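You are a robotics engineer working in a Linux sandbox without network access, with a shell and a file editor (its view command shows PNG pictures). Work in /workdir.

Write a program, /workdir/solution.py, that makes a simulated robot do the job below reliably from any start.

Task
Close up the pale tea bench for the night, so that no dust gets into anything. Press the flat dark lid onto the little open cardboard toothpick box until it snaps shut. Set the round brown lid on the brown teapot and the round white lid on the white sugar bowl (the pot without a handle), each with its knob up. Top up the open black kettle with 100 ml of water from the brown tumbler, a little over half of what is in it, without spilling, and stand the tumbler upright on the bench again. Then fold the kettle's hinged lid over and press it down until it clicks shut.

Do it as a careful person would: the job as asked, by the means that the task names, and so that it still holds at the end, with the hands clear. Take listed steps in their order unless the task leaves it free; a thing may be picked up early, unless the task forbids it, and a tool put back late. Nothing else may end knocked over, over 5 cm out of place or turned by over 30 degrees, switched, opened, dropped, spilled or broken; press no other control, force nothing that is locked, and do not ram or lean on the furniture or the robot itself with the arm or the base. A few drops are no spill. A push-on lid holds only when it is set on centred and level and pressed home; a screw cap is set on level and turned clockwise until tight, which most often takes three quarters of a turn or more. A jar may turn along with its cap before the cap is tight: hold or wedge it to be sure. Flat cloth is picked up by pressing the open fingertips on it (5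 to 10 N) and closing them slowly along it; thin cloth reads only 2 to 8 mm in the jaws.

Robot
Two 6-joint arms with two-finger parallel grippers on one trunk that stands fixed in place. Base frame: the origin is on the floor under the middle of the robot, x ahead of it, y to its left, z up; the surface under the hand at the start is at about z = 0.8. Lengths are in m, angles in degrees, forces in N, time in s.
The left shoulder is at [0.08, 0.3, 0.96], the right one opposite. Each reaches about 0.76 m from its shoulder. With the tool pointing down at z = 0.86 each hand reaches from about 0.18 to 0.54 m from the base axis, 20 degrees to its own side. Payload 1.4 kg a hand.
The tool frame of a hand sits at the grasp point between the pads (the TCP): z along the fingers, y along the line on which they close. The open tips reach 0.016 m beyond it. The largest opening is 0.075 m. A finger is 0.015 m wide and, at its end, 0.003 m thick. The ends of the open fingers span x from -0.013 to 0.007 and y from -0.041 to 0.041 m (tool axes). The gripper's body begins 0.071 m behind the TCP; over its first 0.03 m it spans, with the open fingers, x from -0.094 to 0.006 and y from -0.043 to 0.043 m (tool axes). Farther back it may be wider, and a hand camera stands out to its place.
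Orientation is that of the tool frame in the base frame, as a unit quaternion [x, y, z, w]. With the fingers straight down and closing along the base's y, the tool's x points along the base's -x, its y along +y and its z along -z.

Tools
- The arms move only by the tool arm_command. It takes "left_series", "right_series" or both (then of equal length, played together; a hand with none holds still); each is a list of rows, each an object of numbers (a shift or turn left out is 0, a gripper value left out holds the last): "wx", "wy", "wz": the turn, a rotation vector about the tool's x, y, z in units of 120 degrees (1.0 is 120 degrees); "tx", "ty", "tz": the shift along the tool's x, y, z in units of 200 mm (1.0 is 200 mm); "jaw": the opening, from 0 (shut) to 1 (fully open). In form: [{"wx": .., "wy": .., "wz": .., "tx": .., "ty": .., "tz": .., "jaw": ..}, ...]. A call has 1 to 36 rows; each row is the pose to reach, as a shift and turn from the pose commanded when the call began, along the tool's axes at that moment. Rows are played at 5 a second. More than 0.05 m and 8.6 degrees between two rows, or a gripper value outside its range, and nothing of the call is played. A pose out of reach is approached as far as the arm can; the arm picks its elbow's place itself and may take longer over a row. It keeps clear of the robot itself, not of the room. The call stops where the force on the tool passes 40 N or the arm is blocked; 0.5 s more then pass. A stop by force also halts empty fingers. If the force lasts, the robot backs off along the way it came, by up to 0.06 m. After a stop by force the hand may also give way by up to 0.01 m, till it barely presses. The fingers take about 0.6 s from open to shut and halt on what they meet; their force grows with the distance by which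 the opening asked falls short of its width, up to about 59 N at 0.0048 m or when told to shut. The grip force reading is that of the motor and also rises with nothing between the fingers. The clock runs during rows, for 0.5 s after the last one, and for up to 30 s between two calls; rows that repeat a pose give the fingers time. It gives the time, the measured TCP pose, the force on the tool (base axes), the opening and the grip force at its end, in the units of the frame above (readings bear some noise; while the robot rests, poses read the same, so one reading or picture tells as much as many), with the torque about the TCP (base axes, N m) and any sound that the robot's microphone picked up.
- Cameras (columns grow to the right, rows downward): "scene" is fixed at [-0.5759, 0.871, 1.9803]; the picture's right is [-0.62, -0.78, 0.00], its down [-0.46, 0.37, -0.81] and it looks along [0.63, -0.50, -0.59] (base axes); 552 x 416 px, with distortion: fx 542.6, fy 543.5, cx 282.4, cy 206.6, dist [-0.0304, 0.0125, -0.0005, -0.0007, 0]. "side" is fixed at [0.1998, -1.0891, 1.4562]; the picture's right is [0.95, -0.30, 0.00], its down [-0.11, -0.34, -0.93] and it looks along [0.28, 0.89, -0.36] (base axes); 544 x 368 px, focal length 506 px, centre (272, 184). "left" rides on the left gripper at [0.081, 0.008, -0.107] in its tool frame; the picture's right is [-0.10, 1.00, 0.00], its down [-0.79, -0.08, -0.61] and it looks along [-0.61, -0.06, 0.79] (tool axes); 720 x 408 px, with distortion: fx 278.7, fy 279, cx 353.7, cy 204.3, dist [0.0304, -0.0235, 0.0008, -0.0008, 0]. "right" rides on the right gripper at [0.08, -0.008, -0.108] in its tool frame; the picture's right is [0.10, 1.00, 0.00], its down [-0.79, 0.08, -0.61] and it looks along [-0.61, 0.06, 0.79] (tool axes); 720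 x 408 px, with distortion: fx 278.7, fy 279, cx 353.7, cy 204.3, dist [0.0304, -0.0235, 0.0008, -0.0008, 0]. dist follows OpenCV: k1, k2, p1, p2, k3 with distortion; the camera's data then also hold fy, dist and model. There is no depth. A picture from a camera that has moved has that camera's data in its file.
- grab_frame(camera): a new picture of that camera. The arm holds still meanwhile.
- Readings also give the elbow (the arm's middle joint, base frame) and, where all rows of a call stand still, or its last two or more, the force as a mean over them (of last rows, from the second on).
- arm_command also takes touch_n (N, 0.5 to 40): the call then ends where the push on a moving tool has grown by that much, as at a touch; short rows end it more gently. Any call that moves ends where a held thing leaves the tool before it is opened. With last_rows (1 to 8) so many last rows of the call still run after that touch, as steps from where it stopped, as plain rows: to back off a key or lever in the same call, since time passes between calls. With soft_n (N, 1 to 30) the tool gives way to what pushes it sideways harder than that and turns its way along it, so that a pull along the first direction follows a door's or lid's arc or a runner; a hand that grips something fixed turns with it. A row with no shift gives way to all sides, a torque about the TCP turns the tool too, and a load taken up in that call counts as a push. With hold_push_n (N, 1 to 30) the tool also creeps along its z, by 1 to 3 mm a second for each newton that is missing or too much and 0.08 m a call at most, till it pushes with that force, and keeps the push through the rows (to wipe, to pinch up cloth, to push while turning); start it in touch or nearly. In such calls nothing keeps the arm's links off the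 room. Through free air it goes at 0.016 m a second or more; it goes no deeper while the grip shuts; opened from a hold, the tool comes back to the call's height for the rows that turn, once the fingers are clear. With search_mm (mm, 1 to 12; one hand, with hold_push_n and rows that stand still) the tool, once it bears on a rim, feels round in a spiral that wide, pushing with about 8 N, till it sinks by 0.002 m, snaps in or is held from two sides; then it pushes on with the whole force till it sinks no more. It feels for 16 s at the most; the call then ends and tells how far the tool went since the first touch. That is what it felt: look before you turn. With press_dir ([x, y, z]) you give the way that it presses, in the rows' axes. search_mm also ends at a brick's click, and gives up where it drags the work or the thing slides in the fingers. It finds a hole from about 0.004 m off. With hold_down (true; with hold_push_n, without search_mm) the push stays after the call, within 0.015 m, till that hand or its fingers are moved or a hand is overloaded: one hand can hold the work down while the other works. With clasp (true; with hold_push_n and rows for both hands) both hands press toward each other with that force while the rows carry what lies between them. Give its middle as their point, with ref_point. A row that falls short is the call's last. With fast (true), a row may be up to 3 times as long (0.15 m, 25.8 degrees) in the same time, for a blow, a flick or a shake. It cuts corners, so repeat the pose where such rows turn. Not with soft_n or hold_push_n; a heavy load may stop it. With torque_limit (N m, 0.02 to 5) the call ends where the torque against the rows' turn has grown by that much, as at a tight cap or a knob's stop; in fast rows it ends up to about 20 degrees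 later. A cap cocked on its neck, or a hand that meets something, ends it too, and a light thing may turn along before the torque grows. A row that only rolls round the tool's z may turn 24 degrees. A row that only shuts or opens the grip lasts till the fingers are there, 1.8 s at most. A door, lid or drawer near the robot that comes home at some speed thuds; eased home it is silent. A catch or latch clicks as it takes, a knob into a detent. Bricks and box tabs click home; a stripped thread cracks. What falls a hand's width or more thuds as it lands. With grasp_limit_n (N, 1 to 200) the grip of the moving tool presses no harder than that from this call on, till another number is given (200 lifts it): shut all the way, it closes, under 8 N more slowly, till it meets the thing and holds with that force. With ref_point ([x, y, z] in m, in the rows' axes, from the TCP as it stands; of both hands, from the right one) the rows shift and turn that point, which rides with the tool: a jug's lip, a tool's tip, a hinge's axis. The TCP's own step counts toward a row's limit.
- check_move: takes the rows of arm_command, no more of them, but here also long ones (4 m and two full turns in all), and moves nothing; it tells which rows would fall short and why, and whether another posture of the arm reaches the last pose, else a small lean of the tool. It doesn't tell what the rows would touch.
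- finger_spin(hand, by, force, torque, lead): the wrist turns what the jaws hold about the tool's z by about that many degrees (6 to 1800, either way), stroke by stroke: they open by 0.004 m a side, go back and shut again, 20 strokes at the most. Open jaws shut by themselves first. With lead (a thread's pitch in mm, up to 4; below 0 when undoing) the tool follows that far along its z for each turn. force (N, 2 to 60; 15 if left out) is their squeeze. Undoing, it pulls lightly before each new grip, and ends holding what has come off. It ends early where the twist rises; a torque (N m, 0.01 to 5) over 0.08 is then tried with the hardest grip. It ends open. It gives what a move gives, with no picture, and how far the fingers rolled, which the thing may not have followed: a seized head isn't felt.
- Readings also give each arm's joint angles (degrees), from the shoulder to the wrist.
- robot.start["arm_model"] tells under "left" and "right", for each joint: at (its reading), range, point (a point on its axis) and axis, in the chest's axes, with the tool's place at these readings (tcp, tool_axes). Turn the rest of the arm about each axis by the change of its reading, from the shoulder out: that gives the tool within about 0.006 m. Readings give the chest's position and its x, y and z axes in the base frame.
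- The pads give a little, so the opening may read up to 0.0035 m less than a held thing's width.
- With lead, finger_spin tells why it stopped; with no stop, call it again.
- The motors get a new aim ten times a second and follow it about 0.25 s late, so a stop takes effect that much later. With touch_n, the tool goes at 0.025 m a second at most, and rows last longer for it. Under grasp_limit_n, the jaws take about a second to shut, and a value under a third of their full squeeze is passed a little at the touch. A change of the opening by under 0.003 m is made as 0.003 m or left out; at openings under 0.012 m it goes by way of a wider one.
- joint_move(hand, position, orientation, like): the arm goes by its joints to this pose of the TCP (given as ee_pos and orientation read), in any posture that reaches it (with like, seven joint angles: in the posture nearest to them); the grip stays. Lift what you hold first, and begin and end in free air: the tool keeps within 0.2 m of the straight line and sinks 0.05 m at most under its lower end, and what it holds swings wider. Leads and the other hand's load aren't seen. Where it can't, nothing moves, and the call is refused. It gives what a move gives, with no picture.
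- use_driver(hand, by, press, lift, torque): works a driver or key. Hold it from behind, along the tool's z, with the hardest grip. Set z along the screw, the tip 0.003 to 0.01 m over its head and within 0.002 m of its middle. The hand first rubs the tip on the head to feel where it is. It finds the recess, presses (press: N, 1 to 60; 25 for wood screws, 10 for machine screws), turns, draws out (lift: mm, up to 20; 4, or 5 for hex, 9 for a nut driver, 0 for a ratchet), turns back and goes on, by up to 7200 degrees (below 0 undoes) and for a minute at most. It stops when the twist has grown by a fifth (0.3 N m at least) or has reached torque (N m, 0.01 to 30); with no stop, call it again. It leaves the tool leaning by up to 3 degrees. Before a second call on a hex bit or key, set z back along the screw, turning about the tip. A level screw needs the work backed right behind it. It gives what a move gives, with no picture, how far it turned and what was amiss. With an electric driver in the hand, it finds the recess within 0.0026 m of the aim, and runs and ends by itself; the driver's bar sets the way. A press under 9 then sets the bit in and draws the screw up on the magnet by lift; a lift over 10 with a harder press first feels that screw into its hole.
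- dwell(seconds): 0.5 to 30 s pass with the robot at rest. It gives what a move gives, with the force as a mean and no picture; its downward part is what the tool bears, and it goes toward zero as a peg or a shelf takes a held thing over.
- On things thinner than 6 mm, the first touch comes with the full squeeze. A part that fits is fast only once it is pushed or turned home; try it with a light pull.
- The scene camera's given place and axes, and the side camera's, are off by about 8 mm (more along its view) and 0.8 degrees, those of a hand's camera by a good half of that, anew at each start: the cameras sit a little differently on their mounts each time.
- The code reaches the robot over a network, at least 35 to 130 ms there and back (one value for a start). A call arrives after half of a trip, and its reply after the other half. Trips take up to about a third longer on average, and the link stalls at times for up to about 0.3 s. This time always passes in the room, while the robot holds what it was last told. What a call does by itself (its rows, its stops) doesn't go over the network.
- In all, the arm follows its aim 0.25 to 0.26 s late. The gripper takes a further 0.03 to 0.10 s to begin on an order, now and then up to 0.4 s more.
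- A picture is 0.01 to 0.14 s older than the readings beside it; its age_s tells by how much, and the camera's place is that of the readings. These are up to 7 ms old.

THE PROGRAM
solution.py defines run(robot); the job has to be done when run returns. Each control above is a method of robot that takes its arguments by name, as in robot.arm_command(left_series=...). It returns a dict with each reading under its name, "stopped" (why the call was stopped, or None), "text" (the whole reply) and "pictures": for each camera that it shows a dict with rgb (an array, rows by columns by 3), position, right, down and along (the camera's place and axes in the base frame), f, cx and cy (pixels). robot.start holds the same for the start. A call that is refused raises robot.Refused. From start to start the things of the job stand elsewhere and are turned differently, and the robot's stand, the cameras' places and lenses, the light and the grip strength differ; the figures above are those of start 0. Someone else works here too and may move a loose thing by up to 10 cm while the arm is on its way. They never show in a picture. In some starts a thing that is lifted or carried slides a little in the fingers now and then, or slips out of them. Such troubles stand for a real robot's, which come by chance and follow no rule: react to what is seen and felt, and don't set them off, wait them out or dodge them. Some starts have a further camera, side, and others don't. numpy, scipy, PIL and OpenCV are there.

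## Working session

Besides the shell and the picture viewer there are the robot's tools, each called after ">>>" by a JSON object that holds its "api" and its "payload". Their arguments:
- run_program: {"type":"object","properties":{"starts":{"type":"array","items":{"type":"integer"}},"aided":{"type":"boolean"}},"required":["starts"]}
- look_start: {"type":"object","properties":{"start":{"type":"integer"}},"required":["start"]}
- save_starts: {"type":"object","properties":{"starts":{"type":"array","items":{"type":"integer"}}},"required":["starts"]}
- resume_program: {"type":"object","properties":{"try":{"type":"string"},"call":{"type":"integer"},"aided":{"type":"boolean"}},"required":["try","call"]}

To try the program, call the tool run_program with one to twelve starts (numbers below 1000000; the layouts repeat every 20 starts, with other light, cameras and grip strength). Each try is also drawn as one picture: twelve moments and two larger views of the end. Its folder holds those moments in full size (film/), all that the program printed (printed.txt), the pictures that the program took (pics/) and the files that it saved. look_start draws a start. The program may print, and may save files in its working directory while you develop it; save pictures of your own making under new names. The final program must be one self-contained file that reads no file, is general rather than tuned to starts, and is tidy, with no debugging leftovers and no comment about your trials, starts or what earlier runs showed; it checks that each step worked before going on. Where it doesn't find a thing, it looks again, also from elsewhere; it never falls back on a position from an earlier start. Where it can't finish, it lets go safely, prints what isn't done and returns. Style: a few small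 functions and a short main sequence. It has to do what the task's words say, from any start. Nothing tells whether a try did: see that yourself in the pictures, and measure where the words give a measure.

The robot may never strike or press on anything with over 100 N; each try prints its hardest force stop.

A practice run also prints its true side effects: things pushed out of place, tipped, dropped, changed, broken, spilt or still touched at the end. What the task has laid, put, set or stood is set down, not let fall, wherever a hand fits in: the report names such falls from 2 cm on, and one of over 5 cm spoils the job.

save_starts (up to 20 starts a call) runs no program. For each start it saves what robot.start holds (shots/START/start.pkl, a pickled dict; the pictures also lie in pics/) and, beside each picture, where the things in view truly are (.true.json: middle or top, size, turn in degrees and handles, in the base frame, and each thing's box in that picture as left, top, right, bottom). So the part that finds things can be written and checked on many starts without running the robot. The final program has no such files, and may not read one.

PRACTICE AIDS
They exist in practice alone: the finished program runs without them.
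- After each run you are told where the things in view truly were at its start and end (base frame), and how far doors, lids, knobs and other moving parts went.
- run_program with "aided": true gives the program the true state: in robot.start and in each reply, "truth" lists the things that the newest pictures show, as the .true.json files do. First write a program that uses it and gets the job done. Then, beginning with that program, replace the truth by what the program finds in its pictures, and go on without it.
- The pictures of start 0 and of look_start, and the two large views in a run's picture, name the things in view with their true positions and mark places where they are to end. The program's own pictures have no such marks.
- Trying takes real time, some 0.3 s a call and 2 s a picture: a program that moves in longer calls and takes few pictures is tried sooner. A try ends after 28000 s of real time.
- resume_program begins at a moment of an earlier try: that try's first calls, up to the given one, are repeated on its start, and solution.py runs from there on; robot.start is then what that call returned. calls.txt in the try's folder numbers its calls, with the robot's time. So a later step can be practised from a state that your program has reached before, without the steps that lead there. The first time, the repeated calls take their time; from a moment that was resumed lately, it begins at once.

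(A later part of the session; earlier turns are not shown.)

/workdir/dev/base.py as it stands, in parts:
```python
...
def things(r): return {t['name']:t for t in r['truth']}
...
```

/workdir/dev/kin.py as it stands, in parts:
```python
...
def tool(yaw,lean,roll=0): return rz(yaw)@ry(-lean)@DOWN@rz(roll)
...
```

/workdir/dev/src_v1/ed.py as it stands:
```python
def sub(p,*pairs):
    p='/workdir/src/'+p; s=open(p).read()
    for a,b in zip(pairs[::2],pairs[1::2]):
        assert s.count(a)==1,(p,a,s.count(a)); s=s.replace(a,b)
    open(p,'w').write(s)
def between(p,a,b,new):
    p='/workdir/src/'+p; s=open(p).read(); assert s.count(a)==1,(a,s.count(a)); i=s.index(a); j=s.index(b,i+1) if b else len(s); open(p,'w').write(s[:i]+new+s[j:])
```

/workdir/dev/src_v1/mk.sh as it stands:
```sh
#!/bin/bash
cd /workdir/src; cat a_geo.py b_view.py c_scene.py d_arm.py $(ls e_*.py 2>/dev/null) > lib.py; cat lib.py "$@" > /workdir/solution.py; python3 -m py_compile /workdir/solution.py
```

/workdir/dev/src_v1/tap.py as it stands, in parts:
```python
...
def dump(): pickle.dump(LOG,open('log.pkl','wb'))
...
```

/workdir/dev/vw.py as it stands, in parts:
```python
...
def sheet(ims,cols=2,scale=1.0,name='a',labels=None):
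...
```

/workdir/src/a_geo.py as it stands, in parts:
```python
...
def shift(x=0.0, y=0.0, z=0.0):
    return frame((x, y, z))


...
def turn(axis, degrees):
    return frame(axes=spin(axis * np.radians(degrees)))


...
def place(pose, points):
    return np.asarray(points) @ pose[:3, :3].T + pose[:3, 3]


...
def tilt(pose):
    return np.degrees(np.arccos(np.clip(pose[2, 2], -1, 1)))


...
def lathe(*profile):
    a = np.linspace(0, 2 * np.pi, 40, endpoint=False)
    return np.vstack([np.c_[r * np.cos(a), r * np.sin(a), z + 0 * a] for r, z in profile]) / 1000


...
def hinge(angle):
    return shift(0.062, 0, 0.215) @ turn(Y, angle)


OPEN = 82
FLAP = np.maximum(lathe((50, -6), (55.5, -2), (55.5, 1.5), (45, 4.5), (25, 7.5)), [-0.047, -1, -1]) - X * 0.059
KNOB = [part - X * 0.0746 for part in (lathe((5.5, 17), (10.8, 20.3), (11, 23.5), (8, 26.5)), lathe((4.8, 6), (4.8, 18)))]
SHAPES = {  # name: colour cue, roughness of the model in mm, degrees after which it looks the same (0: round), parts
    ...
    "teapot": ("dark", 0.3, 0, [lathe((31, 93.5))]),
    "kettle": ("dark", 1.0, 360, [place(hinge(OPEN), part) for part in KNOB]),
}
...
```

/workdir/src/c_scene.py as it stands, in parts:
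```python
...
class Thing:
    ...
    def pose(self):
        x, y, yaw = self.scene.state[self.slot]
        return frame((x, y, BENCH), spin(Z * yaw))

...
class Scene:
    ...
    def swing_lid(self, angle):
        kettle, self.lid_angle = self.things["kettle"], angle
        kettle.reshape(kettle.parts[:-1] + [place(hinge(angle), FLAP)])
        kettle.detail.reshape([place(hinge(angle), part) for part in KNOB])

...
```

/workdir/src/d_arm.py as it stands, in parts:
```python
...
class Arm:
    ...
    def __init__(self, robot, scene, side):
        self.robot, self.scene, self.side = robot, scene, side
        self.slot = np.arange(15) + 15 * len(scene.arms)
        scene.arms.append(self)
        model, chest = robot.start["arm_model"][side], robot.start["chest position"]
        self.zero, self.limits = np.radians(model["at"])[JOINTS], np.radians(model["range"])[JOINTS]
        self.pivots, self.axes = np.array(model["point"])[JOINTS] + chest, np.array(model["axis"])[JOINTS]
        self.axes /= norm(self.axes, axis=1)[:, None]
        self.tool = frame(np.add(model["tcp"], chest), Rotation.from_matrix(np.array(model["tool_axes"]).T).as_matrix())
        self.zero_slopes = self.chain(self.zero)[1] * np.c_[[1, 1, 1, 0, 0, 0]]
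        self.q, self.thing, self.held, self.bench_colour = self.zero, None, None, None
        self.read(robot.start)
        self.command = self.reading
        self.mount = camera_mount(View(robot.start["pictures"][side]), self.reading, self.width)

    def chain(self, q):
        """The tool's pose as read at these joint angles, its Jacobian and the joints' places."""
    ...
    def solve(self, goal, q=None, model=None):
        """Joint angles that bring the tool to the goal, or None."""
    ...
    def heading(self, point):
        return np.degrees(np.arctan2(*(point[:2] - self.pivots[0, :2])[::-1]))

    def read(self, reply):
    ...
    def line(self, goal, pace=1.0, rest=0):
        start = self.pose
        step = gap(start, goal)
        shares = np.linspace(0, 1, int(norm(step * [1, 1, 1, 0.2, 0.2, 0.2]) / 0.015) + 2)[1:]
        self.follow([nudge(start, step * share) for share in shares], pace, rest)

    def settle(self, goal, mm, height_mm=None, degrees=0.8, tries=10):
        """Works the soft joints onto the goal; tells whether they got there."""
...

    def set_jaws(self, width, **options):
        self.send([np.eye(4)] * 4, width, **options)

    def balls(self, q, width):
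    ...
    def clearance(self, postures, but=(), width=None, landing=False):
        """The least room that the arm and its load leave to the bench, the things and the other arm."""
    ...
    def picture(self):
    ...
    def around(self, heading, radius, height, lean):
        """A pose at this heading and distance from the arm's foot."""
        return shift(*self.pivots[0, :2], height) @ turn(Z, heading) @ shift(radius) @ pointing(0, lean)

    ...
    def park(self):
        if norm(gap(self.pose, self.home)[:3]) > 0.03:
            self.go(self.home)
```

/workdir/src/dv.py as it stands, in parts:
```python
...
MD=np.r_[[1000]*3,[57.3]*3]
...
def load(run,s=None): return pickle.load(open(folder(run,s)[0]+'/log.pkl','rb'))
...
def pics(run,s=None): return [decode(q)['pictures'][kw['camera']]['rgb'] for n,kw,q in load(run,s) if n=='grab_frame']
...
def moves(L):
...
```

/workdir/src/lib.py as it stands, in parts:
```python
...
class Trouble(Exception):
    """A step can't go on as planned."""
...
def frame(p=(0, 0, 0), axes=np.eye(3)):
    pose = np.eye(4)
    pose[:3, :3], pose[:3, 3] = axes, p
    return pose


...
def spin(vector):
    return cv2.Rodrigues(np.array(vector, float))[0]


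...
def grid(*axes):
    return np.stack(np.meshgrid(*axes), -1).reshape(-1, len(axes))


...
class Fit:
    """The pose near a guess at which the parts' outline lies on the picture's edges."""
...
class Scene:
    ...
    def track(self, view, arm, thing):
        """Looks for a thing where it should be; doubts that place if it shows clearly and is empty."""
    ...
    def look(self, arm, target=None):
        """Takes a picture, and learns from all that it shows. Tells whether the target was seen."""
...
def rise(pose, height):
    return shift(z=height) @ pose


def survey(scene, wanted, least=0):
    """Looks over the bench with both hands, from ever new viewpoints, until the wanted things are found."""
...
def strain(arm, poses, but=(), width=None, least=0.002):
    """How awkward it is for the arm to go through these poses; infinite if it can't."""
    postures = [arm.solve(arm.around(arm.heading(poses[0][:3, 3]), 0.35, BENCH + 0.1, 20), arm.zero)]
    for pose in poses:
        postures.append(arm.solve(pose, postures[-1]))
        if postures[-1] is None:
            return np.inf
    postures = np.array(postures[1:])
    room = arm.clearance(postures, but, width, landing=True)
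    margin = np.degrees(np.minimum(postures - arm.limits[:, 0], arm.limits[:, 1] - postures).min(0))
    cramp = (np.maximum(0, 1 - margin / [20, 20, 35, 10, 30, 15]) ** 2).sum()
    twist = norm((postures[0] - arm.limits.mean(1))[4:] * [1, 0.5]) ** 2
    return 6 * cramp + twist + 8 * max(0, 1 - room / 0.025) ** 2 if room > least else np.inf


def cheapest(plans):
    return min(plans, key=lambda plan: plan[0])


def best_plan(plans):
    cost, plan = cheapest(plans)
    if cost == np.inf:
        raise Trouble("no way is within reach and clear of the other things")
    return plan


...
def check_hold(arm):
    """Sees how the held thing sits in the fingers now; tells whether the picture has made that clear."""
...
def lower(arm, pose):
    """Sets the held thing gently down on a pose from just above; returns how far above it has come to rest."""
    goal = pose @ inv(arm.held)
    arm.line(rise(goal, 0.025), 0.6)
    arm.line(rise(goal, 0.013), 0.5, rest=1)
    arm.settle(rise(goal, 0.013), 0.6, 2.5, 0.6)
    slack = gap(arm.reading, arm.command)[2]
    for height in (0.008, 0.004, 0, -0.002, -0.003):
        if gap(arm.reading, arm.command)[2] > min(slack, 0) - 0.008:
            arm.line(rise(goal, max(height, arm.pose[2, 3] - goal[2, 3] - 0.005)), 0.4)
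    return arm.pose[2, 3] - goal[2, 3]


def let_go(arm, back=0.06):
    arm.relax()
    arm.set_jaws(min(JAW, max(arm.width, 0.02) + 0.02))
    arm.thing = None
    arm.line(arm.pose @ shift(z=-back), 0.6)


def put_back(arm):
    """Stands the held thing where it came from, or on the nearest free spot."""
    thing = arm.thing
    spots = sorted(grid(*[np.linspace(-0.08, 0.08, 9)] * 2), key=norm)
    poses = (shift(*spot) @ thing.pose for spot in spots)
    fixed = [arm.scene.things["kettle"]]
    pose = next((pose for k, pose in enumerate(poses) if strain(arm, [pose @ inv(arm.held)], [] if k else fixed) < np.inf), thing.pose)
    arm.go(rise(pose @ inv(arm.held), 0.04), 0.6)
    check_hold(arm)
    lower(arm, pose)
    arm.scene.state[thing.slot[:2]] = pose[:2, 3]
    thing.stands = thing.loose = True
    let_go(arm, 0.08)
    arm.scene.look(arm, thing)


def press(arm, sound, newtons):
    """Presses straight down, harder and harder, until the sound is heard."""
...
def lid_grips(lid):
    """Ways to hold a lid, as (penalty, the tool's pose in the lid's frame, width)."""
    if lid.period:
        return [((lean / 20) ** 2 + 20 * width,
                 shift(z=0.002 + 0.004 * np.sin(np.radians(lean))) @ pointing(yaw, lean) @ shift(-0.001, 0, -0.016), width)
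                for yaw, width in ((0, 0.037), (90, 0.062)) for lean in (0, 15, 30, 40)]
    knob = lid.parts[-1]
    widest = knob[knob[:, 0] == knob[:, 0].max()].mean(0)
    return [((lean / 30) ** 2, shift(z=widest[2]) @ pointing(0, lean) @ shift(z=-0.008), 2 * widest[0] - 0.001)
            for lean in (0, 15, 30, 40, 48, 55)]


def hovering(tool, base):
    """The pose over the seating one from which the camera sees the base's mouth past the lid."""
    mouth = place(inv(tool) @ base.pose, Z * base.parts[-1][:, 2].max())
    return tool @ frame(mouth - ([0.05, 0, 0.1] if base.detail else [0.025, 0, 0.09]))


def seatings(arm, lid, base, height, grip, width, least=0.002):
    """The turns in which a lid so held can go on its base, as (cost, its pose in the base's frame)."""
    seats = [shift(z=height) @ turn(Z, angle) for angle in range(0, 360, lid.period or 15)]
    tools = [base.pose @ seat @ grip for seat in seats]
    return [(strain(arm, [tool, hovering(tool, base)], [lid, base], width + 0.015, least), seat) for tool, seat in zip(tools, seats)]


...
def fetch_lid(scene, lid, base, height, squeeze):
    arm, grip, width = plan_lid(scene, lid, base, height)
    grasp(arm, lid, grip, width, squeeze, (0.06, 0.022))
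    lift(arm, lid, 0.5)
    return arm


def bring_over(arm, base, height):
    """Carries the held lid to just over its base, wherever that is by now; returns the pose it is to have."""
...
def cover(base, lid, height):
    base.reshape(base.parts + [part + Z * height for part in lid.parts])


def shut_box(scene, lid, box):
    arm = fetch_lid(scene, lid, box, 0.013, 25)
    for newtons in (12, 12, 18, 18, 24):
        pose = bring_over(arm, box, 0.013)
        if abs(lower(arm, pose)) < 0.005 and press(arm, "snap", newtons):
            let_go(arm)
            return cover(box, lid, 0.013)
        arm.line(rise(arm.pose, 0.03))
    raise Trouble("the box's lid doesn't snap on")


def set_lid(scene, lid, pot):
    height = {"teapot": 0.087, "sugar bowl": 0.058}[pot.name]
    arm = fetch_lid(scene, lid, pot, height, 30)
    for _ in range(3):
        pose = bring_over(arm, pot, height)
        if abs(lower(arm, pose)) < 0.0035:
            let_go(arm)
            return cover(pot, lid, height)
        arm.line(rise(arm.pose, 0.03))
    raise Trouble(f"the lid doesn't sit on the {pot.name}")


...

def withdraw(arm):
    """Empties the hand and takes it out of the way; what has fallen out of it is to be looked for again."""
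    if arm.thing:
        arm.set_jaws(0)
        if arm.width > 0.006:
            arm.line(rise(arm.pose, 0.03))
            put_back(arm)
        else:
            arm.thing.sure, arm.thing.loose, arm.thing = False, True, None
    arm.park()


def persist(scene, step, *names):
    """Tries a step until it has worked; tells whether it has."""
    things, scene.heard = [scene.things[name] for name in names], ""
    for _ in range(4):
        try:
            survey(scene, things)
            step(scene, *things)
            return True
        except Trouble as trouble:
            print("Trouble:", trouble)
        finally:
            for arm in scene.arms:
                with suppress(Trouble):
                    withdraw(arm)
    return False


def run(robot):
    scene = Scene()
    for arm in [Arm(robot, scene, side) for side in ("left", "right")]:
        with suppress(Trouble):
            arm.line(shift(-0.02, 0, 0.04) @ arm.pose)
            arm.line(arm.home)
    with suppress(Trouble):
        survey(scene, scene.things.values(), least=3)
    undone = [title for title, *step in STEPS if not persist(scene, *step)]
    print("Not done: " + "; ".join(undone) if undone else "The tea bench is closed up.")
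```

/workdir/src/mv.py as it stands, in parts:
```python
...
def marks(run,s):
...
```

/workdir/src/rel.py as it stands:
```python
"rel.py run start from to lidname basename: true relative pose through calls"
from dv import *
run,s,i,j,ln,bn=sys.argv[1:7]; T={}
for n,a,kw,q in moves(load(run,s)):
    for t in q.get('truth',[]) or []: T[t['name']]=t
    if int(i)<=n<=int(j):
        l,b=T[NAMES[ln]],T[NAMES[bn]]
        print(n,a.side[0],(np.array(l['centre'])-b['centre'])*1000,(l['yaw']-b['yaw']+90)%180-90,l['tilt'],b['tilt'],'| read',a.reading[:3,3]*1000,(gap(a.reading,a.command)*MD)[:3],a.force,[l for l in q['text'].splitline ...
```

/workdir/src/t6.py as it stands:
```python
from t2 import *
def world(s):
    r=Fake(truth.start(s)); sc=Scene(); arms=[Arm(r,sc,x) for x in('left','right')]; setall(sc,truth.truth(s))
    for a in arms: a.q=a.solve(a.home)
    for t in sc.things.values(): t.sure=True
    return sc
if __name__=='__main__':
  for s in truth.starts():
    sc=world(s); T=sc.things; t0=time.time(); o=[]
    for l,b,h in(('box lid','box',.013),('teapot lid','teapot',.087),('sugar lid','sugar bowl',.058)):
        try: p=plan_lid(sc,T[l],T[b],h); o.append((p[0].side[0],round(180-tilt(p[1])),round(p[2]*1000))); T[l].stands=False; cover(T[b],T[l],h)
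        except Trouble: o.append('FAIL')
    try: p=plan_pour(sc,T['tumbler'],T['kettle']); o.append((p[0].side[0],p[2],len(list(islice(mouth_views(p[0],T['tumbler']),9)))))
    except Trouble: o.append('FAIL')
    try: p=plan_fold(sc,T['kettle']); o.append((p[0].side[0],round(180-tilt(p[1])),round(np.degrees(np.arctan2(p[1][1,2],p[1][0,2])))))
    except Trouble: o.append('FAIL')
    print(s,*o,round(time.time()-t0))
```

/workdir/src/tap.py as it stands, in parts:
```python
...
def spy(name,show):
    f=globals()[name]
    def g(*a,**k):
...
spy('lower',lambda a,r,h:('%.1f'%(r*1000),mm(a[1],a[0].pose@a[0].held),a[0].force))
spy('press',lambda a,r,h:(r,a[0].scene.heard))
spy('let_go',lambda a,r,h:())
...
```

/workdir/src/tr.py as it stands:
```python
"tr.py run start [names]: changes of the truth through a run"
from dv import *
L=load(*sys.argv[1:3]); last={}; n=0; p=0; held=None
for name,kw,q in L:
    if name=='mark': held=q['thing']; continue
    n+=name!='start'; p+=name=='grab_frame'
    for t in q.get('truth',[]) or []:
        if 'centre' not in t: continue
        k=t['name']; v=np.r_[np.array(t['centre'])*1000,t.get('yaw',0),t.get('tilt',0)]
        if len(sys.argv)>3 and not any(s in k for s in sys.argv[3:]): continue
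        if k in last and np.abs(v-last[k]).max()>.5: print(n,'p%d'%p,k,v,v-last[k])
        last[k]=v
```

>>> {"api": "resume_program", "payload": {"try": "018_start2", "call": 50, "aided": true}}

```text
start 2: the program ran to its end; ended at 85 s after 3 calls; force stops 0; side effects: pick box/cap is still touched; picture: runs/019_start2/film.png
truly, at the start (base frame, m): empty toothpick box middle [0.408, 0.073, 0.81], turned 57.0 degrees; teapot lid middle [0.414, -0.223, 0.816], turned -40.0 degrees; brown teapot middle [0.562, -0.295, 0.847], turned 108.0 degrees; sugar bowl lid middle [0.408, -0.049, 0.818], turned 41.0 degrees; sugar bowl middle [0.702, -0.103, 0.832], turned 149.0 degrees; smoked tumbler middle [0.58, 0.28, 0.865], turned 90.0 degrees; kettle middle [0.64, 0.087, 0.914], turned -90.0 degrees; tea bench top [0.58, -0.15, 0.8], turned 90.0 degrees; kettle lid middle [0.641, 0.065, 1.072], turned to 82.0 degrees (shut 0.0, open 82.0); white guest towel middle [0.474, 0.34, 0.812], its own corners [[0.528, 0.278, 0.803], [0.531, 0.283, 0.809], [0.553, 0.297, 0.807], [0.529, 0.276, 0.819]], 29% lying open; toothpick box lid middle [0.43, 0.18, 0.804], turned 90.0 degrees; blue teacup middle [0.5, -0.55, 0.836], turned -140.0 degrees; kettle switch middle [0.543, 0.063, 0.838], turned to 0.0 degrees (shut 0.0, open 14.0); towel warmer switch middle [0.588, 0.54, 0.834], turned to -7.0 degrees (shut -7.0, open 7.0); kettle base middle [0.64, 0.118, 0.811], turned -90.0 degrees; tea tray middle [0.54, -0.64, 0.825], turned 90.0 degrees
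truly, at the end (base frame, m): empty toothpick box middle [0.408, 0.072, 0.809], turned 57.0 degrees; teapot lid middle [0.414, -0.223, 0.816], turned -40.0 degrees; brown teapot middle [0.562, -0.295, 0.847], turned 108.0 degrees; sugar bowl lid middle [0.408, -0.049, 0.818], turned 41.0 degrees; sugar bowl middle [0.702, -0.103, 0.832], turned 149.0 degrees; smoked tumbler middle [0.58, 0.28, 0.865], turned 90.0 degrees; kettle middle [0.64, 0.087, 0.914], turned -90.0 degrees; tea bench top [0.58, -0.15, 0.8], turned 90.0 degrees; kettle lid middle [0.641, 0.065, 1.072], turned to 82.0 degrees (shut 0.0, open 82.0); toothpick box lid middle [0.408, 0.072, 0.816], turned -123.0 degrees; kettle switch middle [0.543, 0.063, 0.838], turned to 0.0 degrees (shut 0.0, open 14.0); kettle base middle [0.64, 0.118, 0.811], turned -90.0 degrees; white guest towel middle [0.474, 0.34, 0.812], its own corners [[0.528, 0.278, 0.803], [0.531, 0.283, 0.809], [0.553, 0.297, 0.807], [0.529, 0.276, 0.819]], 29% lying open; blue teacup middle [0.5, -0.55, 0.836], turned -140.0 degrees; teapot cupboard left door middle [0.399, 0.079, 0.424], turned to 0.0 degrees (shut 0.0, open 95.0)
truly, parts that move: kettle lid turns from 0 (shut) to 82 (open) degrees: 82 at the start, 82 to 82 on the way, 82 at the end; kettle switch turns from 0 (shut) to 14 (open) degrees: 0 at the start, 0 to 0 on the way, 0 at the end; towel warmer switch turns from -7 (shut) to 7 (open) degrees: -7 at the start, -7 to -7 on the way, -7 at the end; teapot cupboard left door turns from 0 (shut) to 95 (open) degrees: 0 at the start, 0 to 0 on the way, 0 at the end
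[ 1. -1. 12.] 2 0 [0.407, 0.073, 0.81] [405.9  71.  835.8] [0.2, 0.2, 6.1] None []
[ 1. -1. 12.] 2 0 [0.407, 0.073, 0.81] [405.8  70.8 835.4] [0.2, -0.5, 11.3] None []
[0. 0. 7.] 1 0 [0.408, 0.072, 0.809] [404.7  70.1 828.8] [-5.1, 4.6, 9.5] None ['heard: snap']
```

```bash
cd /workdir; cat > solution.py <<'E'
import numpy as np
np.set_printoptions(precision=1,suppress=True)
def run(robot):
    T={}
    def go(rows,**k):
        r=robot.arm_command(left_series=rows,**k)
        for t in r.get('truth',[]): T[t['name']]=t
        l,b=T['toothpick box lid'],T['empty toothpick box']
        print(r['time_s'],(np.array(l['centre'])-b['centre'])*1000,l['tilt'],b['tilt'],b['centre'],b['yaw'],np.array(r['left_ee_pos'])*1000,r['left_ft_force'],r['stopped'],[x for x in r['text'].splitlines() if x.startswith('heard')])
        return r
    go([dict(tx=.0/.2*s,ty=.003/.2*s) for s in(.5,1,1,1)])
    go([dict(tz=.008/.2*s) for s in(.5,1,1,1)])
    r=go([dict(tz=0)]*4,hold_push_n=12,search_mm=5)
    print([l for l in r['text'].splitlines() if not l.startswith(('left_','right_','chest','truth','time'))][:4])
E
```

```text
(no output)
```

>>> {"api": "resume_program", "payload": {"try": "018_start2", "call": 48, "aided": true}}

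```text
start 2: the program ran to its end; ended at 100 s after 3 calls; force stops 0; side effects: pick box is still touched; pick box/cap is still touched; picture: runs/020_start2/film.png
truly, at the start (base frame, m): empty toothpick box middle [0.408, 0.073, 0.81], turned 57.0 degrees; teapot lid middle [0.414, -0.223, 0.816], turned -40.0 degrees; brown teapot middle [0.562, -0.295, 0.847], turned 108.0 degrees; sugar bowl lid middle [0.408, -0.049, 0.818], turned 41.0 degrees; sugar bowl middle [0.702, -0.103, 0.832], turned 149.0 degrees; smoked tumbler middle [0.58, 0.28, 0.865], turned 90.0 degrees; kettle middle [0.64, 0.087, 0.914], turned -90.0 degrees; tea bench top [0.58, -0.15, 0.8], turned 90.0 degrees; kettle lid middle [0.641, 0.065, 1.072], turned to 82.0 degrees (shut 0.0, open 82.0); white guest towel middle [0.474, 0.34, 0.812], its own corners [[0.528, 0.278, 0.803], [0.531, 0.283, 0.809], [0.553, 0.297, 0.807], [0.529, 0.276, 0.819]], 29% lying open; toothpick box lid middle [0.43, 0.18, 0.804], turned 90.0 degrees; blue teacup middle [0.5, -0.55, 0.836], turned -140.0 degrees; kettle switch middle [0.543, 0.063, 0.838], turned to 0.0 degrees (shut 0.0, open 14.0); towel warmer switch middle [0.588, 0.54, 0.834], turned to -7.0 degrees (shut -7.0, open 7.0); kettle base middle [0.64, 0.118, 0.811], turned -90.0 degrees; tea tray middle [0.54, -0.64, 0.825], turned 90.0 degrees
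truly, at the end (base frame, m): empty toothpick box middle [0.408, 0.073, 0.811], turned 57.0 degrees; teapot lid middle [0.414, -0.223, 0.816], turned -40.0 degrees; brown teapot middle [0.562, -0.295, 0.847], turned 108.0 degrees; sugar bowl lid middle [0.408, -0.049, 0.818], turned 41.0 degrees; sugar bowl middle [0.702, -0.103, 0.832], turned 149.0 degrees; smoked tumbler middle [0.58, 0.28, 0.865], turned 90.0 degrees; kettle middle [0.64, 0.087, 0.914], turned -90.0 degrees; tea bench top [0.58, -0.15, 0.8], turned 90.0 degrees; kettle lid middle [0.641, 0.065, 1.072], turned to 82.0 degrees (shut 0.0, open 82.0); toothpick box lid middle [0.409, 0.071, 0.825], turned -123.0 degrees; kettle switch middle [0.543, 0.063, 0.838], turned to 0.0 degrees (shut 0.0, open 14.0); kettle base middle [0.64, 0.118, 0.811], turned -90.0 degrees; white guest towel middle [0.474, 0.34, 0.812], its own corners [[0.528, 0.278, 0.803], [0.531, 0.283, 0.809], [0.553, 0.297, 0.807], [0.529, 0.276, 0.819]], 29% lying open; blue teacup middle [0.5, -0.55, 0.836], turned -140.0 degrees; teapot cupboard left door middle [0.399, 0.079, 0.424], turned to 0.0 degrees (shut 0.0, open 95.0)
truly, parts that move: kettle lid turns from 0 (shut) to 82 (open) degrees: 82 at the start, 82 to 82 on the way, 82 at the end; kettle switch turns from 0 (shut) to 14 (open) degrees: 0 at the start, 0 to 0 on the way, 0 at the end; towel warmer switch turns from -7 (shut) to 7 (open) degrees: -7 at the start, -7 to -7 on the way, -7 at the end; teapot cupboard left door turns from 0 (shut) to 95 (open) degrees: 0 at the start, 0 to 0 on the way, 0 at the end
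81.2 [ 0. -1. 14.] 2 2 [0.408, 0.073, 0.81] 57.0 [406.3  71.4 838.7] [2.3, -1.5, 1.1] None []
82.6 [ 1. -2. 14.] 2 1 [0.408, 0.073, 0.81] 57.0 [406.6  70.6 837.9] [3.0, -1.8, 4.4] None []
99.6 [ 1. -2. 14.] 7 3 [0.408, 0.073, 0.811] 57.0 [403.9  69.6 837. ] [5.1, 0.6, 10.8] None []
["left joints allow a turn about the tool's z of: [210.0, -30.0]", 'the left tool went since the first touch: [-0.001, 0.0008, 0.0009]']
```

```bash
cd /workdir/src; grep -n "def plot" -A14 ../dev/vw.py; cat > t17.py <<'E'
from dv import *
import pickle
D=[]
for run in (16,17,18):
    last={}
    for n,a,kw,q in moves(load(run)):
        qc=a.solve(a.command,a.q,lambda q:a.chain(q)[0])
        if qc is None: last.pop(a.side,None); continue
        if a.side in last:
            q0,c0=last[a.side]; D.append((run,n,a.side,len(kw[a.side+'_series']),a.width,np.degrees(a.q),np.degrees(a.q-q0),np.degrees(qc-a.q),np.degrees(c0-q0),np.degrees(qc-c0)))
        last[a.side]=(a.q,qc)
pickle.dump(D,open('J.pkl','wb'))
ims=[]
for side,run in(('left',18),('right',17)):
  for j in range(6):
    im=np.full((220,240,3),255,np.uint8); cv2.line(im,(120,0),(120,220),(200,200,200)); 
    for y in(-1,-.5,0,.5,1): cv2.line(im,(0,int(110-y*70)),(240,int(110-y*70)),(200,200,200))
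    for d in D:
        if d[2]==side and d[0]==run and not .06<d[4]<.07:
            x=np.arcsinh(d[6][j]/.1)*17; cv2.circle(im,(int(120+x),int(110-d[7][j]*70)),2,(255,0,0) if d[3]>3 else (0,0,255),-1)
    ims.append(im)
sheet(ims,6)
E
python3 t17.py
```

```text
15:def plot(series,w=300,h=240,xl=None,yl=None,title=''):
16-    im=np.full((h,w,3),255,np.uint8); allp=np.vstack([np.c_[x,y] for x,y in series]); xl=xl or (allp[:,0].min(),allp[:,0].max()); yl=yl or (allp[:,1].min(),allp[:,1].max())
17-    f=lambda x,y:np.c_[(np.array(x)-xl[0])/(xl[1]-xl[0]+1e-9)*(w-10)+5,h-5-(np.array(y)-yl[0])/(yl[1]-yl[0]+1e-9)*(h-10)].round().astype(np.int32)
18-    cv2.polylines(im,[f(xl,[0,0]),f([0,0],yl)],False,(200,200,200))
19-    for (x,y),c in zip(series,[(0,0,200),(200,0,0),(0,150,0),(150,0,150),(0,0,0),(200,130,0)]*5):
20-        P=f(x,y); cv2.polylines(im,[P],False,c,1,cv2.LINE_AA)
21-        for p in P: cv2.circle(im,tuple(map(int,p)),1,c,-1)
22-    cv2.putText(im,'%s x%.3g..%.3g y%.3g..%.3g'%(title,*xl,*yl),(4,h-4),0,.38,(0,0,0)); return im
23-def lastrun():
24-    import os; return int(sorted(os.listdir('/workdir/runs'))[-1][:3])
```

View /workdir/view/a.png

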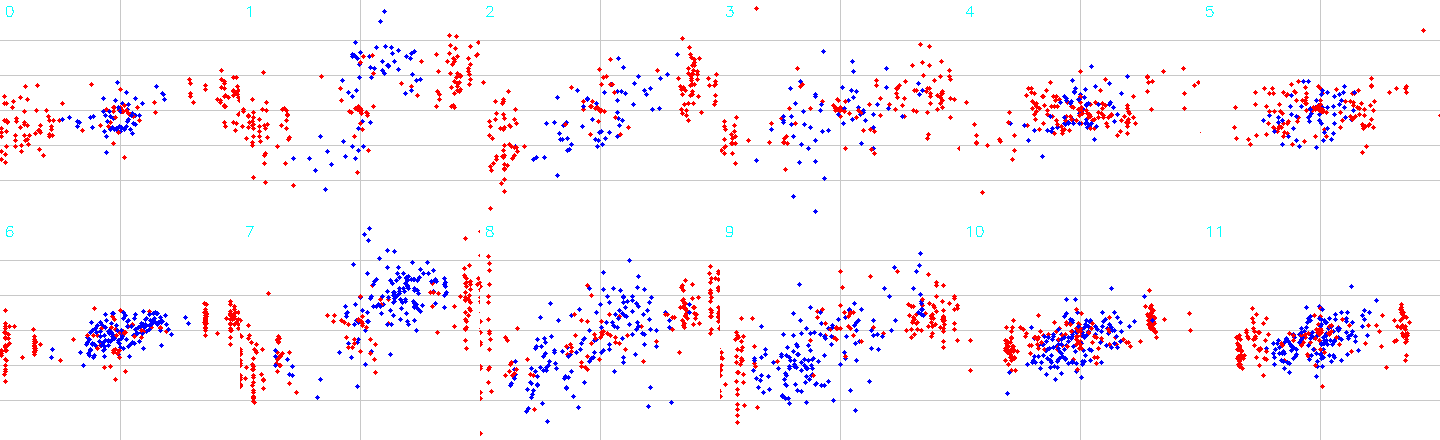

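```bash
cd /workdir/src; cat > t18.py <<'E'
from t6 import *
for s in (2,6,3,13,17):
    sc=world(s); T=sc.things
    for l,b,h in(('teapot lid','teapot',.087),('sugar lid','sugar bowl',.058)):
      lid,base=T[l],T[b]
      if b=='teapot' and s not in(3,13): continue
      for arm in sc.arms[1:]:
        for pen,grip,w in lid_grips(lid)[3:]:
            grips=[turn(Z,a)@grip for a in range(0,360,15)]
            c,g=cheapest((strain(arm,[lid.pose@g,lid.pose@g@shift(z=-.06)],[lid],w+.024),g) for g in grips)
            c2,seat=cheapest(seatings(arm,lid,base,h,g,w)); tool=base.pose@seat@g
            hd=turn(Z,arm.heading(tool[:3,3]))[:3,0]; q0=arm.solve(arm.around(arm.heading(tool[:3,3]),.35,.9,20),arm.zero)
            sp=max([d for d in range(-40,60,2) if arm.solve(shift(*hd*d/1000)@tool,q0) is not None] or [-99])
            q=arm.solve(tool,q0); qp=arm.solve(lid.pose@g,arm.solve(arm.around(arm.heading(lid.pose[:3,3]),.35,.9,20),arm.zero))
            print(s,b,base.pose[:2,3]*1000,'lean',round(180-tilt(g)),'pick %.1f seat %.1f'%(c,c2),'spare',sp,None if q is None else np.degrees(q),None if qp is None else '%.0f'%(1000*arm.clearance([qp],[lid],w+.024,True)))
print(np.degrees(arm.limits))
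E
python3 t18.py
```

```text
2 sugar bowl [ 702. -103.] lean 40 pick 0.0 seat inf spare -99 None 45
2 sugar bowl [ 702. -103.] lean 48 pick 0.0 seat 0.5 spare 2 [17.6 69.1 26.9 36.1 92.7  2.4] 25
2 sugar bowl [ 702. -103.] lean 55 pick 4.0 seat 0.0 spare 30 [17.7 57.8 53.4 13.9 93.   2.1] 8
6 sugar bowl [700. -71.] lean 40 pick 0.0 seat inf spare -99 None 45
6 sugar bowl [700. -71.] lean 48 pick 0.0 seat inf spare -99 None 25
6 sugar bowl [700. -71.] lean 55 pick 3.8 seat 0.0 spare 22 [18.8 60.9 47.5 16.7 85.7 -3. ] 8
3 teapot [ 673.8 -328.9] lean 40 pick 0.0 seat 1.7 spare 16 [-1.8 55.8 42.2 42.3 94.6  5.5] 42
3 teapot [ 673.8 -328.9] lean 48 pick 0.1 seat 0.0 spare 52 [-1.5 46.  64.5 21.8 95.6  5. ] 22
3 teapot [ 673.8 -328.9] lean 55 pick 5.6 seat 0.0 spare 58 [-1.2 41.1 77.6  6.6 96.4  4.5] 5
3 sugar bowl [ 676. -146.] lean 40 pick 0.0 seat inf spare -99 None 45
3 sugar bowl [ 676. -146.] lean 48 pick 0.0 seat 0.0 spare 40 [14.6 52.6 58.4 21.  92.7  2.4] 25
3 sugar bowl [ 676. -146.] lean 55 pick 3.9 seat 0.0 spare 58 [14.7 47.5 72.4  5.1 93.   2.1] 8
13 teapot [ 667.4 -190. ] lean 40 pick 0.0 seat inf spare -99 None 42
13 teapot [ 667.4 -190. ] lean 48 pick 0.4 seat 0.0 spare 50 [10.7 46.5 63.5 22.1 92.   1.8] 22
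13 teapot [ 667.4 -190. ] lean 55 pick 5.9 seat 0.0 spare 58 [10.8 41.6 76.8  6.7 92.3  1.6] 5
13 sugar bowl [580. -20.] lean 40 pick 0.0 seat 0.0 spare 48 [28.  47.4 63.3 29.3 88.7 -1.5] 45
13 sugar bowl [580. -20.] lean 48 pick 0.0 seat 0.0 spare 58 [28.  41.1 79.  12.  88.5 -1.4] 25
13 sugar bowl [580. -20.] lean 55 pick 3.8 seat 0.0 spare 58 [27.9 37.7 89.7 -2.3 88.3 -1.2] 8
17 sugar bowl [630. -20.] lean 40 pick 0.0 seat inf spare -99 None 45
17 sugar bowl [630. -20.] lean 48 pick 0.0 seat 0.0 spare 38 [25.4 52.7 58.1 21.2 86.6 -3.1] 25
17 sugar bowl [630. -20.] lean 55 pick 3.8 seat 0.0 spare 58 [25.3 47.6 72.2  5.3 86.1 -2.7] 8
[[-148.  173.]
 [ -88.  118.]
 [   2.  175.]
 [ -88.   88.]
 [   2.  178.]
 [-118.  118.]]
```

```bash
cd /workdir/src; python3 - <<'E'
from ed import *
sub('e_job.py','''    margin = np.degrees(np.minimum(postures - arm.limits[:, 0], arm.limits[:, 1] - postures).min(0))
    cramp = (np.maximum(0, 1 - margin / [20, 20, 35, 10, 30, 15]) ** 2).sum()
''','''    margin = np.degrees(np.minimum(postures - arm.limits[:, 0], arm.limits[:, 1] - postures).min(0))
    cramp = (np.maximum(0, 1 - margin / [20, 20, 52, 10, 30, 15]) ** 2) @ [6, 6, 30, 6, 6, 6]
''','return 6 * cramp + twist','return cramp + twist',
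'(0, 15, 30, 40, 48, 55)','(0, 15, 30, 40, 46, 51, 55)',
'''    arm.line(rise(goal, 0.025), 0.6)
    arm.line(rise(goal, 0.013), 0.5, rest=1)
    arm.settle(rise(goal, 0.013), 0.6, 2.5, 0.6)
''','''    for height in (0.035, 0.023, 0.014):
        arm.line(rise(goal, height), 0.6, rest=1)
    arm.settle(rise(goal, 0.014), 1.3, 3, 1, tries=6)
''',
'''    arm.go(rise(pose @ inv(arm.held), 0.04), 0.6)''','''    arm.go(rise(pose @ inv(arm.held), 0.05), 0.6)''')
between('e_job.py','def shut_box(','def set_lid(','''def hooking(corner, depth, level=False):
    """The lid's pose in its seat's frame on a slanting way down with one corner first, that corner being
    so deep below the box's rim. The walls beside it catch the box and draw it into line."""
    low = np.r_[corner * [0.031, 0.0185], 0]
    lean = spin(np.array([-corner[1] / 0.037, corner[0] / 0.062, 0]) * (0 if level else 0.0055))
    return frame(low + np.r_[corner * (0.003 - depth), 0.007 - depth], lean) @ frame(-low)


def hook_on(arm, box, seat):
    """Lays the held lid on the box; returns how far above its seat it has come to rest."""
    tool = lambda *where: seat @ hooking(*where) @ inv(arm.held)
    corner = best_plan((strain(arm, [tool(corner, -0.015), tool(corner, 0.007), tool(corner, 0.009, True)], [box]), corner)
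                       for corner in grid([-1, 1], [-1, 1]))
    for depth in (-0.024, -0.015, -0.009, -0.004):
        arm.line(tool(corner, depth), 0.5, rest=1)
    for depth in (0.003, 0.006):
        arm.line(tool(corner, depth), 0.25, rest=1)
    for _ in range(2):
        arm.line(tool(corner, 0.007, True), 0.25, rest=1)
    arm.scene.state[box.slot[:2]] = (arm.pose @ arm.held)[:2, 3]
    return (arm.pose @ arm.held)[2, 3] - seat[2, 3]


def shut_box(scene, lid, box):
    arm = fetch_lid(scene, lid, box, 0.013, 25)
    for _ in range(4):
        hook_on(arm, box, bring_over(arm, box, 0.013))
        for newtons in (24, 33):
            if press(arm, "snap", newtons):
                let_go(arm)
                return cover(box, lid, 0.013)
            pressed = arm.pose
            arm.line(rise(pressed, 0.02), 0.3)
            arm.line(hovering(pressed, box), 0.3)
            if scene.look(arm, box):
                break
            arm.line(rise(pressed, 0.02), 0.3)
            arm.line(pressed, 0.3)
    raise Trouble("the box's lid doesn't snap on")


''')
sub('d_arm.py','''    def set_jaws(self, width, **options):
''','''    def set_jaws(self, width, **options):
        self.shut = width == 0
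''','''        self.read(robot.start)
''','''        self.shut = False
        self.read(robot.start)
''')
between('e_pour.py','def withdraw(','def run(','''def withdraw(arm):
    """Empties the hand and takes it out of the way; what has fallen out of it is to be looked for again."""
    if arm.thing:
        arm.set_jaws(0)
        if arm.width < 0.006:
            arm.thing.sure, arm.thing.loose, arm.thing = False, True, None
            arm.set_jaws(0.04)
        else:
            with suppress(Trouble):
                arm.line(rise(arm.pose, 0.03), 0.5)
            put_back(arm)
    elif arm.shut:
        let_go(arm)
    arm.park()


def clear_hands(scene):
    for arm in scene.arms:
        withdraw(arm)


def persist(scene, step, *names):
    """Tries a step until it has worked; tells whether it has."""
    things, scene.heard = [scene.things[name] for name in names], ""
    for _ in range(4):
        try:
            clear_hands(scene)
            survey(scene, things)
            step(scene, *things)
            return True
        except Trouble as trouble:
            print("Trouble:", trouble)
    return False


''')
sub('e_pour.py','''    print("Not done: "''','''    persist(scene, clear_hands)
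    print("Not done: "''')
sub('tap.py',"spy('press',","spy('hook_on',lambda a,r,h:('%.1f'%(r*1000),a[0].force))\nspy('press',")
E
./mk.sh tap.py; cat > t15.py <<'E'
"t15.py run start thing[.d] pics..: fit numbers of track"
from mv import *
import lib
_F=lib.Fit.good
def good(s,*a):
    r=_F(s,*a); print('   q%.2f sh%.2f st%.1f'%(s.quality,s.shown,s.strain),s.step*MD,r); return r
lib.Fit.good=good
name=sys.argv[3]
for n,sc,a,T in marks(*sys.argv[1:3]):
    if a.bench_colour is None: a.picture()
    if str(n) in sys.argv[4:]:
        print(n,end=''); t=sc.things[name.split('.')[0]]
        if name.endswith('.h'): check_hold(a)
        else: sc.track(a.picture(),a,t.detail if name.endswith('.d') else t)
E
python3 t15.py 18 2 kettle.d 127 128 129 130 131;python3 t15.py 17 0 kettle.d 154 155 156
```

```text
127   q0.65 sh1.00 st1.4 [-0.4  3.3  0.2 -0.2 -0.   0.2] True
128   q0.60 sh1.00 st1.0 [ 0.3 -1.3 -1.2  0.1  0.1 -0. ] False
129   q0.58 sh1.00 st0.8 [-0.6 -1.5 -0.7  0.1  0.   0.1] False
130   q0.59 sh1.00 st0.8 [-0.5 -1.5 -0.5  0.1  0.   0.1] False
131   q0.60 sh1.00 st0.8 [-0.7 -1.5 -0.5  0.1  0.   0.1] False
154   q0.40 sh1.00 st1.6 [ 0.4 -3.4 -0.7  0.2  0.1  0.1] False
155   q0.54 sh1.00 st0.8 [ 1.3  0.2 -0.3 -0.   0.1  0.6] False
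156   q0.00 sh1.00 st0.0 [0. 0. 0. 0. 0. 0.] False
```

```bash
cd /workdir/src; python3 - <<'E'
from ed import *
sub('a_geo.py','''KNOB = [part - X * 0.0746 for part in (lathe((5.5, 17), (10.8, 20.3), (11, 23.5), (8, 26.5)), lathe((4.8, 6), (4.8, 18)))]''','''KNOB = lathe((5.5, 17), (11.3, 20.3), (11.5, 23.5), (8, 26.5)) - X * 0.0746''',
'[place(hinge(OPEN), part) for part in KNOB]','[place(hinge(OPEN), KNOB)]')
sub('c_scene.py','[place(hinge(angle), part) for part in KNOB]','[place(hinge(angle), KNOB)]')
E
./mk.sh tap.py;python3 t15.py 18 2 kettle.d 127 128 129 130 131;python3 t15.py 17 0 kettle.d 154 155 156
```

```text
127   q0.74 sh1.00 st1.3 [ 0.1  3.1  0.3 -0.2 -0.   0.4] True
128   q0.70 sh1.00 st0.9 [-0.3 -1.8  0.   0.1 -0.   0.1] True
129   q0.66 sh1.00 st0.9 [-0.4 -1.7 -0.8  0.1  0.1  0. ] True
130   q0.69 sh1.00 st0.9 [-0.3 -1.7 -0.6  0.1  0.   0. ] True
131   q0.66 sh1.00 st0.9 [-0.4 -1.7 -0.8  0.1  0.1  0. ] True
154   q0.75 sh1.00 st0.3 [-0.4  0.4 -0.4 -0.   0.   0.3] True
155   q0.65 sh1.00 st1.1 [ 0.7  1.3 -0.  -0.2  0.1  0.4] True
156   q0.00 sh1.00 st0.0 [0. 0. 0. 0. 0. 0.] False
```

>>> {"api": "run_program", "payload": {"starts": [2], "aided": true}}

```text
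start 2: the program ran to its end; ended at 368 s after 209 calls; force stops 0; side effects: none; picture: runs/021_start2/film.png
truly, at the start (base frame, m): empty toothpick box middle [0.408, 0.073, 0.81], turned 57.0 degrees; teapot lid middle [0.414, -0.223, 0.816], turned -40.0 degrees; brown teapot middle [0.562, -0.295, 0.847], turned 108.0 degrees; sugar bowl lid middle [0.408, -0.049, 0.818], turned 41.0 degrees; sugar bowl middle [0.702, -0.103, 0.832], turned 149.0 degrees; smoked tumbler middle [0.58, 0.28, 0.865], turned 90.0 degrees; kettle middle [0.64, 0.087, 0.914], turned -90.0 degrees; tea bench top [0.58, -0.15, 0.8], turned 90.0 degrees; kettle lid middle [0.641, 0.065, 1.072], turned to 82.0 degrees (shut 0.0, open 82.0); white guest towel middle [0.474, 0.34, 0.812], its own corners [[0.528, 0.278, 0.803], [0.531, 0.283, 0.809], [0.553, 0.297, 0.807], [0.529, 0.276, 0.819]], 29% lying open; toothpick box lid middle [0.43, 0.18, 0.804], turned 90.0 degrees; blue teacup middle [0.5, -0.55, 0.836], turned -140.0 degrees; kettle switch middle [0.543, 0.063, 0.838], turned to 0.0 degrees (shut 0.0, open 14.0); towel warmer switch middle [0.588, 0.54, 0.834], turned to -7.0 degrees (shut -7.0, open 7.0); kettle base middle [0.64, 0.118, 0.811], turned -90.0 degrees; tea tray middle [0.54, -0.64, 0.825], turned 90.0 degrees
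truly, at the end (base frame, m): empty toothpick box middle [0.414, 0.065, 0.81], turned 58.0 degrees; teapot lid middle [0.563, -0.292, 0.903], turned -9.0 degrees; brown teapot middle [0.562, -0.295, 0.847], turned 108.0 degrees; sugar bowl lid middle [0.7, -0.104, 0.876], turned -20.0 degrees; sugar bowl middle [0.7, -0.104, 0.832], turned 149.0 degrees; smoked tumbler middle [0.579, 0.276, 0.865], turned 84.0 degrees; kettle middle [0.64, 0.086, 0.914], turned -90.0 degrees; tea bench top [0.58, -0.15, 0.8], turned 90.0 degrees; kettle lid middle [0.641, 0.114, 1.015], turned to -0.0 degrees (shut 0.0, open 82.0); white guest towel middle [0.474, 0.34, 0.812], its own corners [[0.528, 0.278, 0.803], [0.531, 0.283, 0.809], [0.553, 0.297, 0.807], [0.529, 0.276, 0.819]], 29% lying open; toothpick box lid middle [0.414, 0.065, 0.817], turned -123.0 degrees; blue teacup middle [0.5, -0.55, 0.836], turned -140.0 degrees; kettle switch middle [0.544, 0.062, 0.838], turned to 0.0 degrees (shut 0.0, open 14.0); towel warmer switch middle [0.588, 0.54, 0.834], turned to -7.0 degrees (shut -7.0, open 7.0)
truly, parts that move: kettle lid turns from 0 (shut) to 82 (open) degrees: 82 at the start, -0 to 82 on the way, -0 at the end; kettle switch turns from 0 (shut) to 14 (open) degrees: 0 at the start, 0 to 0 on the way, 0 at the end; towel warmer switch turns from -7 (shut) to 7 (open) degrees: -7 at the start, -7 to -7 on the way, -7 at the end; teapot cupboard left door turns from 0 (shut) to 95 (open) degrees: 0 at the start, 0 to 0 on the way, 0 at the end; dial turns from 0 (shut) to 355 (open) degrees: 0 at the start, 0 to 0 on the way, 0 at the end; towel warmer door turns from 0 (shut) to 110 (open) degrees: 0 at the start, 0 to 0 on the way, 0 at the end
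Trouble: the teapot lid isn't where it was
Poured 100 ml into the kettle.
The tea bench is closed up.
```

```bash
cd /workdir/runs/021_start2; grep -v "survey$" notes.txt | cut -c1-110; cd /workdir/src; python3 rel.py 21 2 39 52 "box lid" box; python3 tr.py 21 2 kettle "teapot lid" | head -8
```

```text
24 t46 p7 confirm box lid True [430.6 177.6]
27 t48 p8 confirm box lid True [430.4 178.4]
29 t53 p8 close_on left box lid w37.1 lean0 [ 0.2 -1.1 -1.4  0.2  0.  -0.2]
33 t63 p9 confirm box True [407.6  70.4]
34 t63 p10 check_hold True [0.6 0.2 0.1 0.1 0.2 0. ]
42 t75 p10 hook_on 4.2 [-2.3  2.2  4.4]
45 t79 p10 press True heard: snap
48 t84 p10 let_go
52 t98 p11 confirm teapot lid True [ 414.7 -226.3]
54 t100 p12 confirm teapot lid False [ 454.1 -250.6]
60 t115 p13 confirm teapot lid True [ 454.2 -248.7]
63 t118 p14 confirm teapot lid True [ 453.8 -248.8]
65 t122 p14 close_on right teapot lid w14.7 lean46 [0.5 0.8 0.1 0.1 0.1 0.1]
70 t129 p15 confirm teapot True [ 556.6 -294.2]
71 t129 p16 check_hold True [ 0.3  0.3  0.1 -0.1  0.1  0. ]
79 t137 p16 lower -1.4 [ 1.5  0.4 -1.3 -0.  -0.5 -0.2] [-5.6  0.1  0.5]
82 t142 p16 let_go
87 t160 p17 confirm sugar lid True [405.9 -49.8]
90 t162 p18 confirm sugar lid True [406.1 -49.6]
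93 t168 p18 close_on right sugar lid w18.9 lean51 [ 2.   0.2 -0.1 -0.2  0.1 -0.2]
98 t175 p19 confirm sugar bowl True [ 698.9 -106.3]
99 t175 p20 check_hold True [-0.5 -1.  -0.1  0.1 -0.   0.1]
112 t191 p20 lower 6.5 [ 4.5  0.1  6.6  0.3 -0.9  0.1] [-5.5 -2.   0.3]
118 t197 p21 confirm sugar bowl True [ 697.8 -104.9]
119 t197 p22 check_hold True [-0.1 -0.3  0.   0.2 -0.  -0.2]
133 t213 p22 lower -0.1 [ 1.3  0.4 -0.   0.2 -0.8  0.1] [-10.   -3.1  -1.1]
136 t217 p22 let_go
140 t231 p23 measure_water 180.2
146 t242 p24 confirm tumbler True [580.8 278.7]
149 t244 p25 confirm tumbler True [580.4 280.4]
151 t248 p25 close_on left tumbler w65.7 lean70 [-0.2  0.5  0.4 -0.2  0.1 -0.3]
158 t266 p27 check_hold True [-0.   0.3  0.  -0.  -0.   0.1]
162 t271 p28 check_hold True [-0.   0.1  0.  -0.  -0.   0. ]
166 t274 p29 check_hold True [-0.9  1.8  1.5 -0.4 -0.9  1. ]
176 t294 p29 pour 50 74.0
178 t298 p30 check_hold True [ 0.   0.1 -0.  -0.   0.   0. ]
186 t305 p30 lower 1.1 [ 2.6  0.5  1.2 -0.1 -0.8  0.2] [-1.  -0.4  0.5]
189 t310 p30 let_go
193 t320 p32 measure_water 80.6
198 t338 p33 lid_seen True
201 t344 p33 close_on left kettle w23.0 lean89 [ 1.5 -0.7  0.5  0.4  0.1  0.2]
204 t358 p33 press True heard: click
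207 t363 p33 let_go
208 t363 p34 lid_seen True
39 l [ 0.  3. 15.] 0.0 10 0 | read [405.5  77.7 839.5] [ 2.6 -3.2 -2.7] [-3.8  1.9  0.3] []
40 l [ 1.  2. 13.] 0.0 10 3 | read [407.   72.8 838.1] [ 2.3 -3.2 -4.6] [-3.5  3.1  1.4] []
41 l [ 2.  0. 10.] 0.0 1 6 | read [411.3  65.  837.4] [ -0.5   0.4 -11.4] [-0.1  1.1  3. ] []
42 l [ 2.  1. 10.] 0.0 3 4 | read [411.7  64.9 834.8] [ -3.7   4.1 -15.4] [-2.3  2.2  4.4] []
43 l [ 1.  0. 10.] 0.0 5 2 | read [412.1  65.  833. ] [ -7.4   8.6 -22.1] [-2.7  1.5  6. ] []
44 l [0. 0. 7.] -1.0 3 1 | read [411.8  65.7 830. ] [-10.5  12.6 -27.3] [ 2.3 -2.5  9.1] ['heard: snap']
45 l [0. 0. 7.] -1.0 2 1 | read [411.6  65.2 831.4] [ 0.2  0.5 -1.4] [-0.4  0.2  1. ] []
46 l [0. 0. 7.] -1.0 2 1 | read [411.7  65.3 831.7] [-0.1 -0.1 -0.3] [ 1.9 -1.2  0.7] []
47 l [0. 0. 7.] -1.0 0 0 | read [411.7  65.3 831.5] [-0.1 -0.1 -0.1] [0.8 0.3 0.3] []
48 l [0. 0. 7.] -1.0 0 0 | read [408.3  67.1 881.8] [ 1.9 -1.4  9.5] [-0.3  0.6 -2.6] []
49 l [0. 0. 7.] -1.0 0 0 | read [ 262.  300. 1023.] [-3.6 -0.2 -1.1] [ 2.  -1.1  2.2] []
50 r [0. 0. 7.] -1.0 0 0 | read [ 264.2 -302.1 1018.3] [-0.9  0.3 -0.7] [-0.7 -0.5  0. ] []
51 r [0. 0. 7.] -1.0 0 0 | read [ 378.8 -216.9  889.4] [-0.5 -1.2 -3.8] [-0.3 -0.5  1.4] []
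51 p10 teapot lid [ 416. -224.  816.  -40.    0.] [ 2. -1.  0.  0.  0.]
52 p11 teapot lid [ 424. -229.  816.  -40.    0.] [ 8. -5.  0.  0.  0.]
53 p11 teapot lid [ 458. -248.  816.  -39.    0.] [ 34. -19.   0.   1.   0.]
65 p14 teapot lid [ 459. -248.  816.  -39.    0.] [1. 0. 0. 0. 0.]
66 p14 teapot lid [ 461. -247.  817.  -39.    1.] [2. 1. 1. 0. 1.]
67 p14 teapot lid [ 454. -250.  838.  -39.    1.] [-7. -3. 21.  0.  0.]
68 p14 teapot lid [ 531. -292.  992.   -9.    1.] [ 77. -42. 154.  30.   0.]
69 p14 teapot lid [ 530. -291.  981.   -9.    0.] [ -1.   1. -11.   0.  -1.]
```

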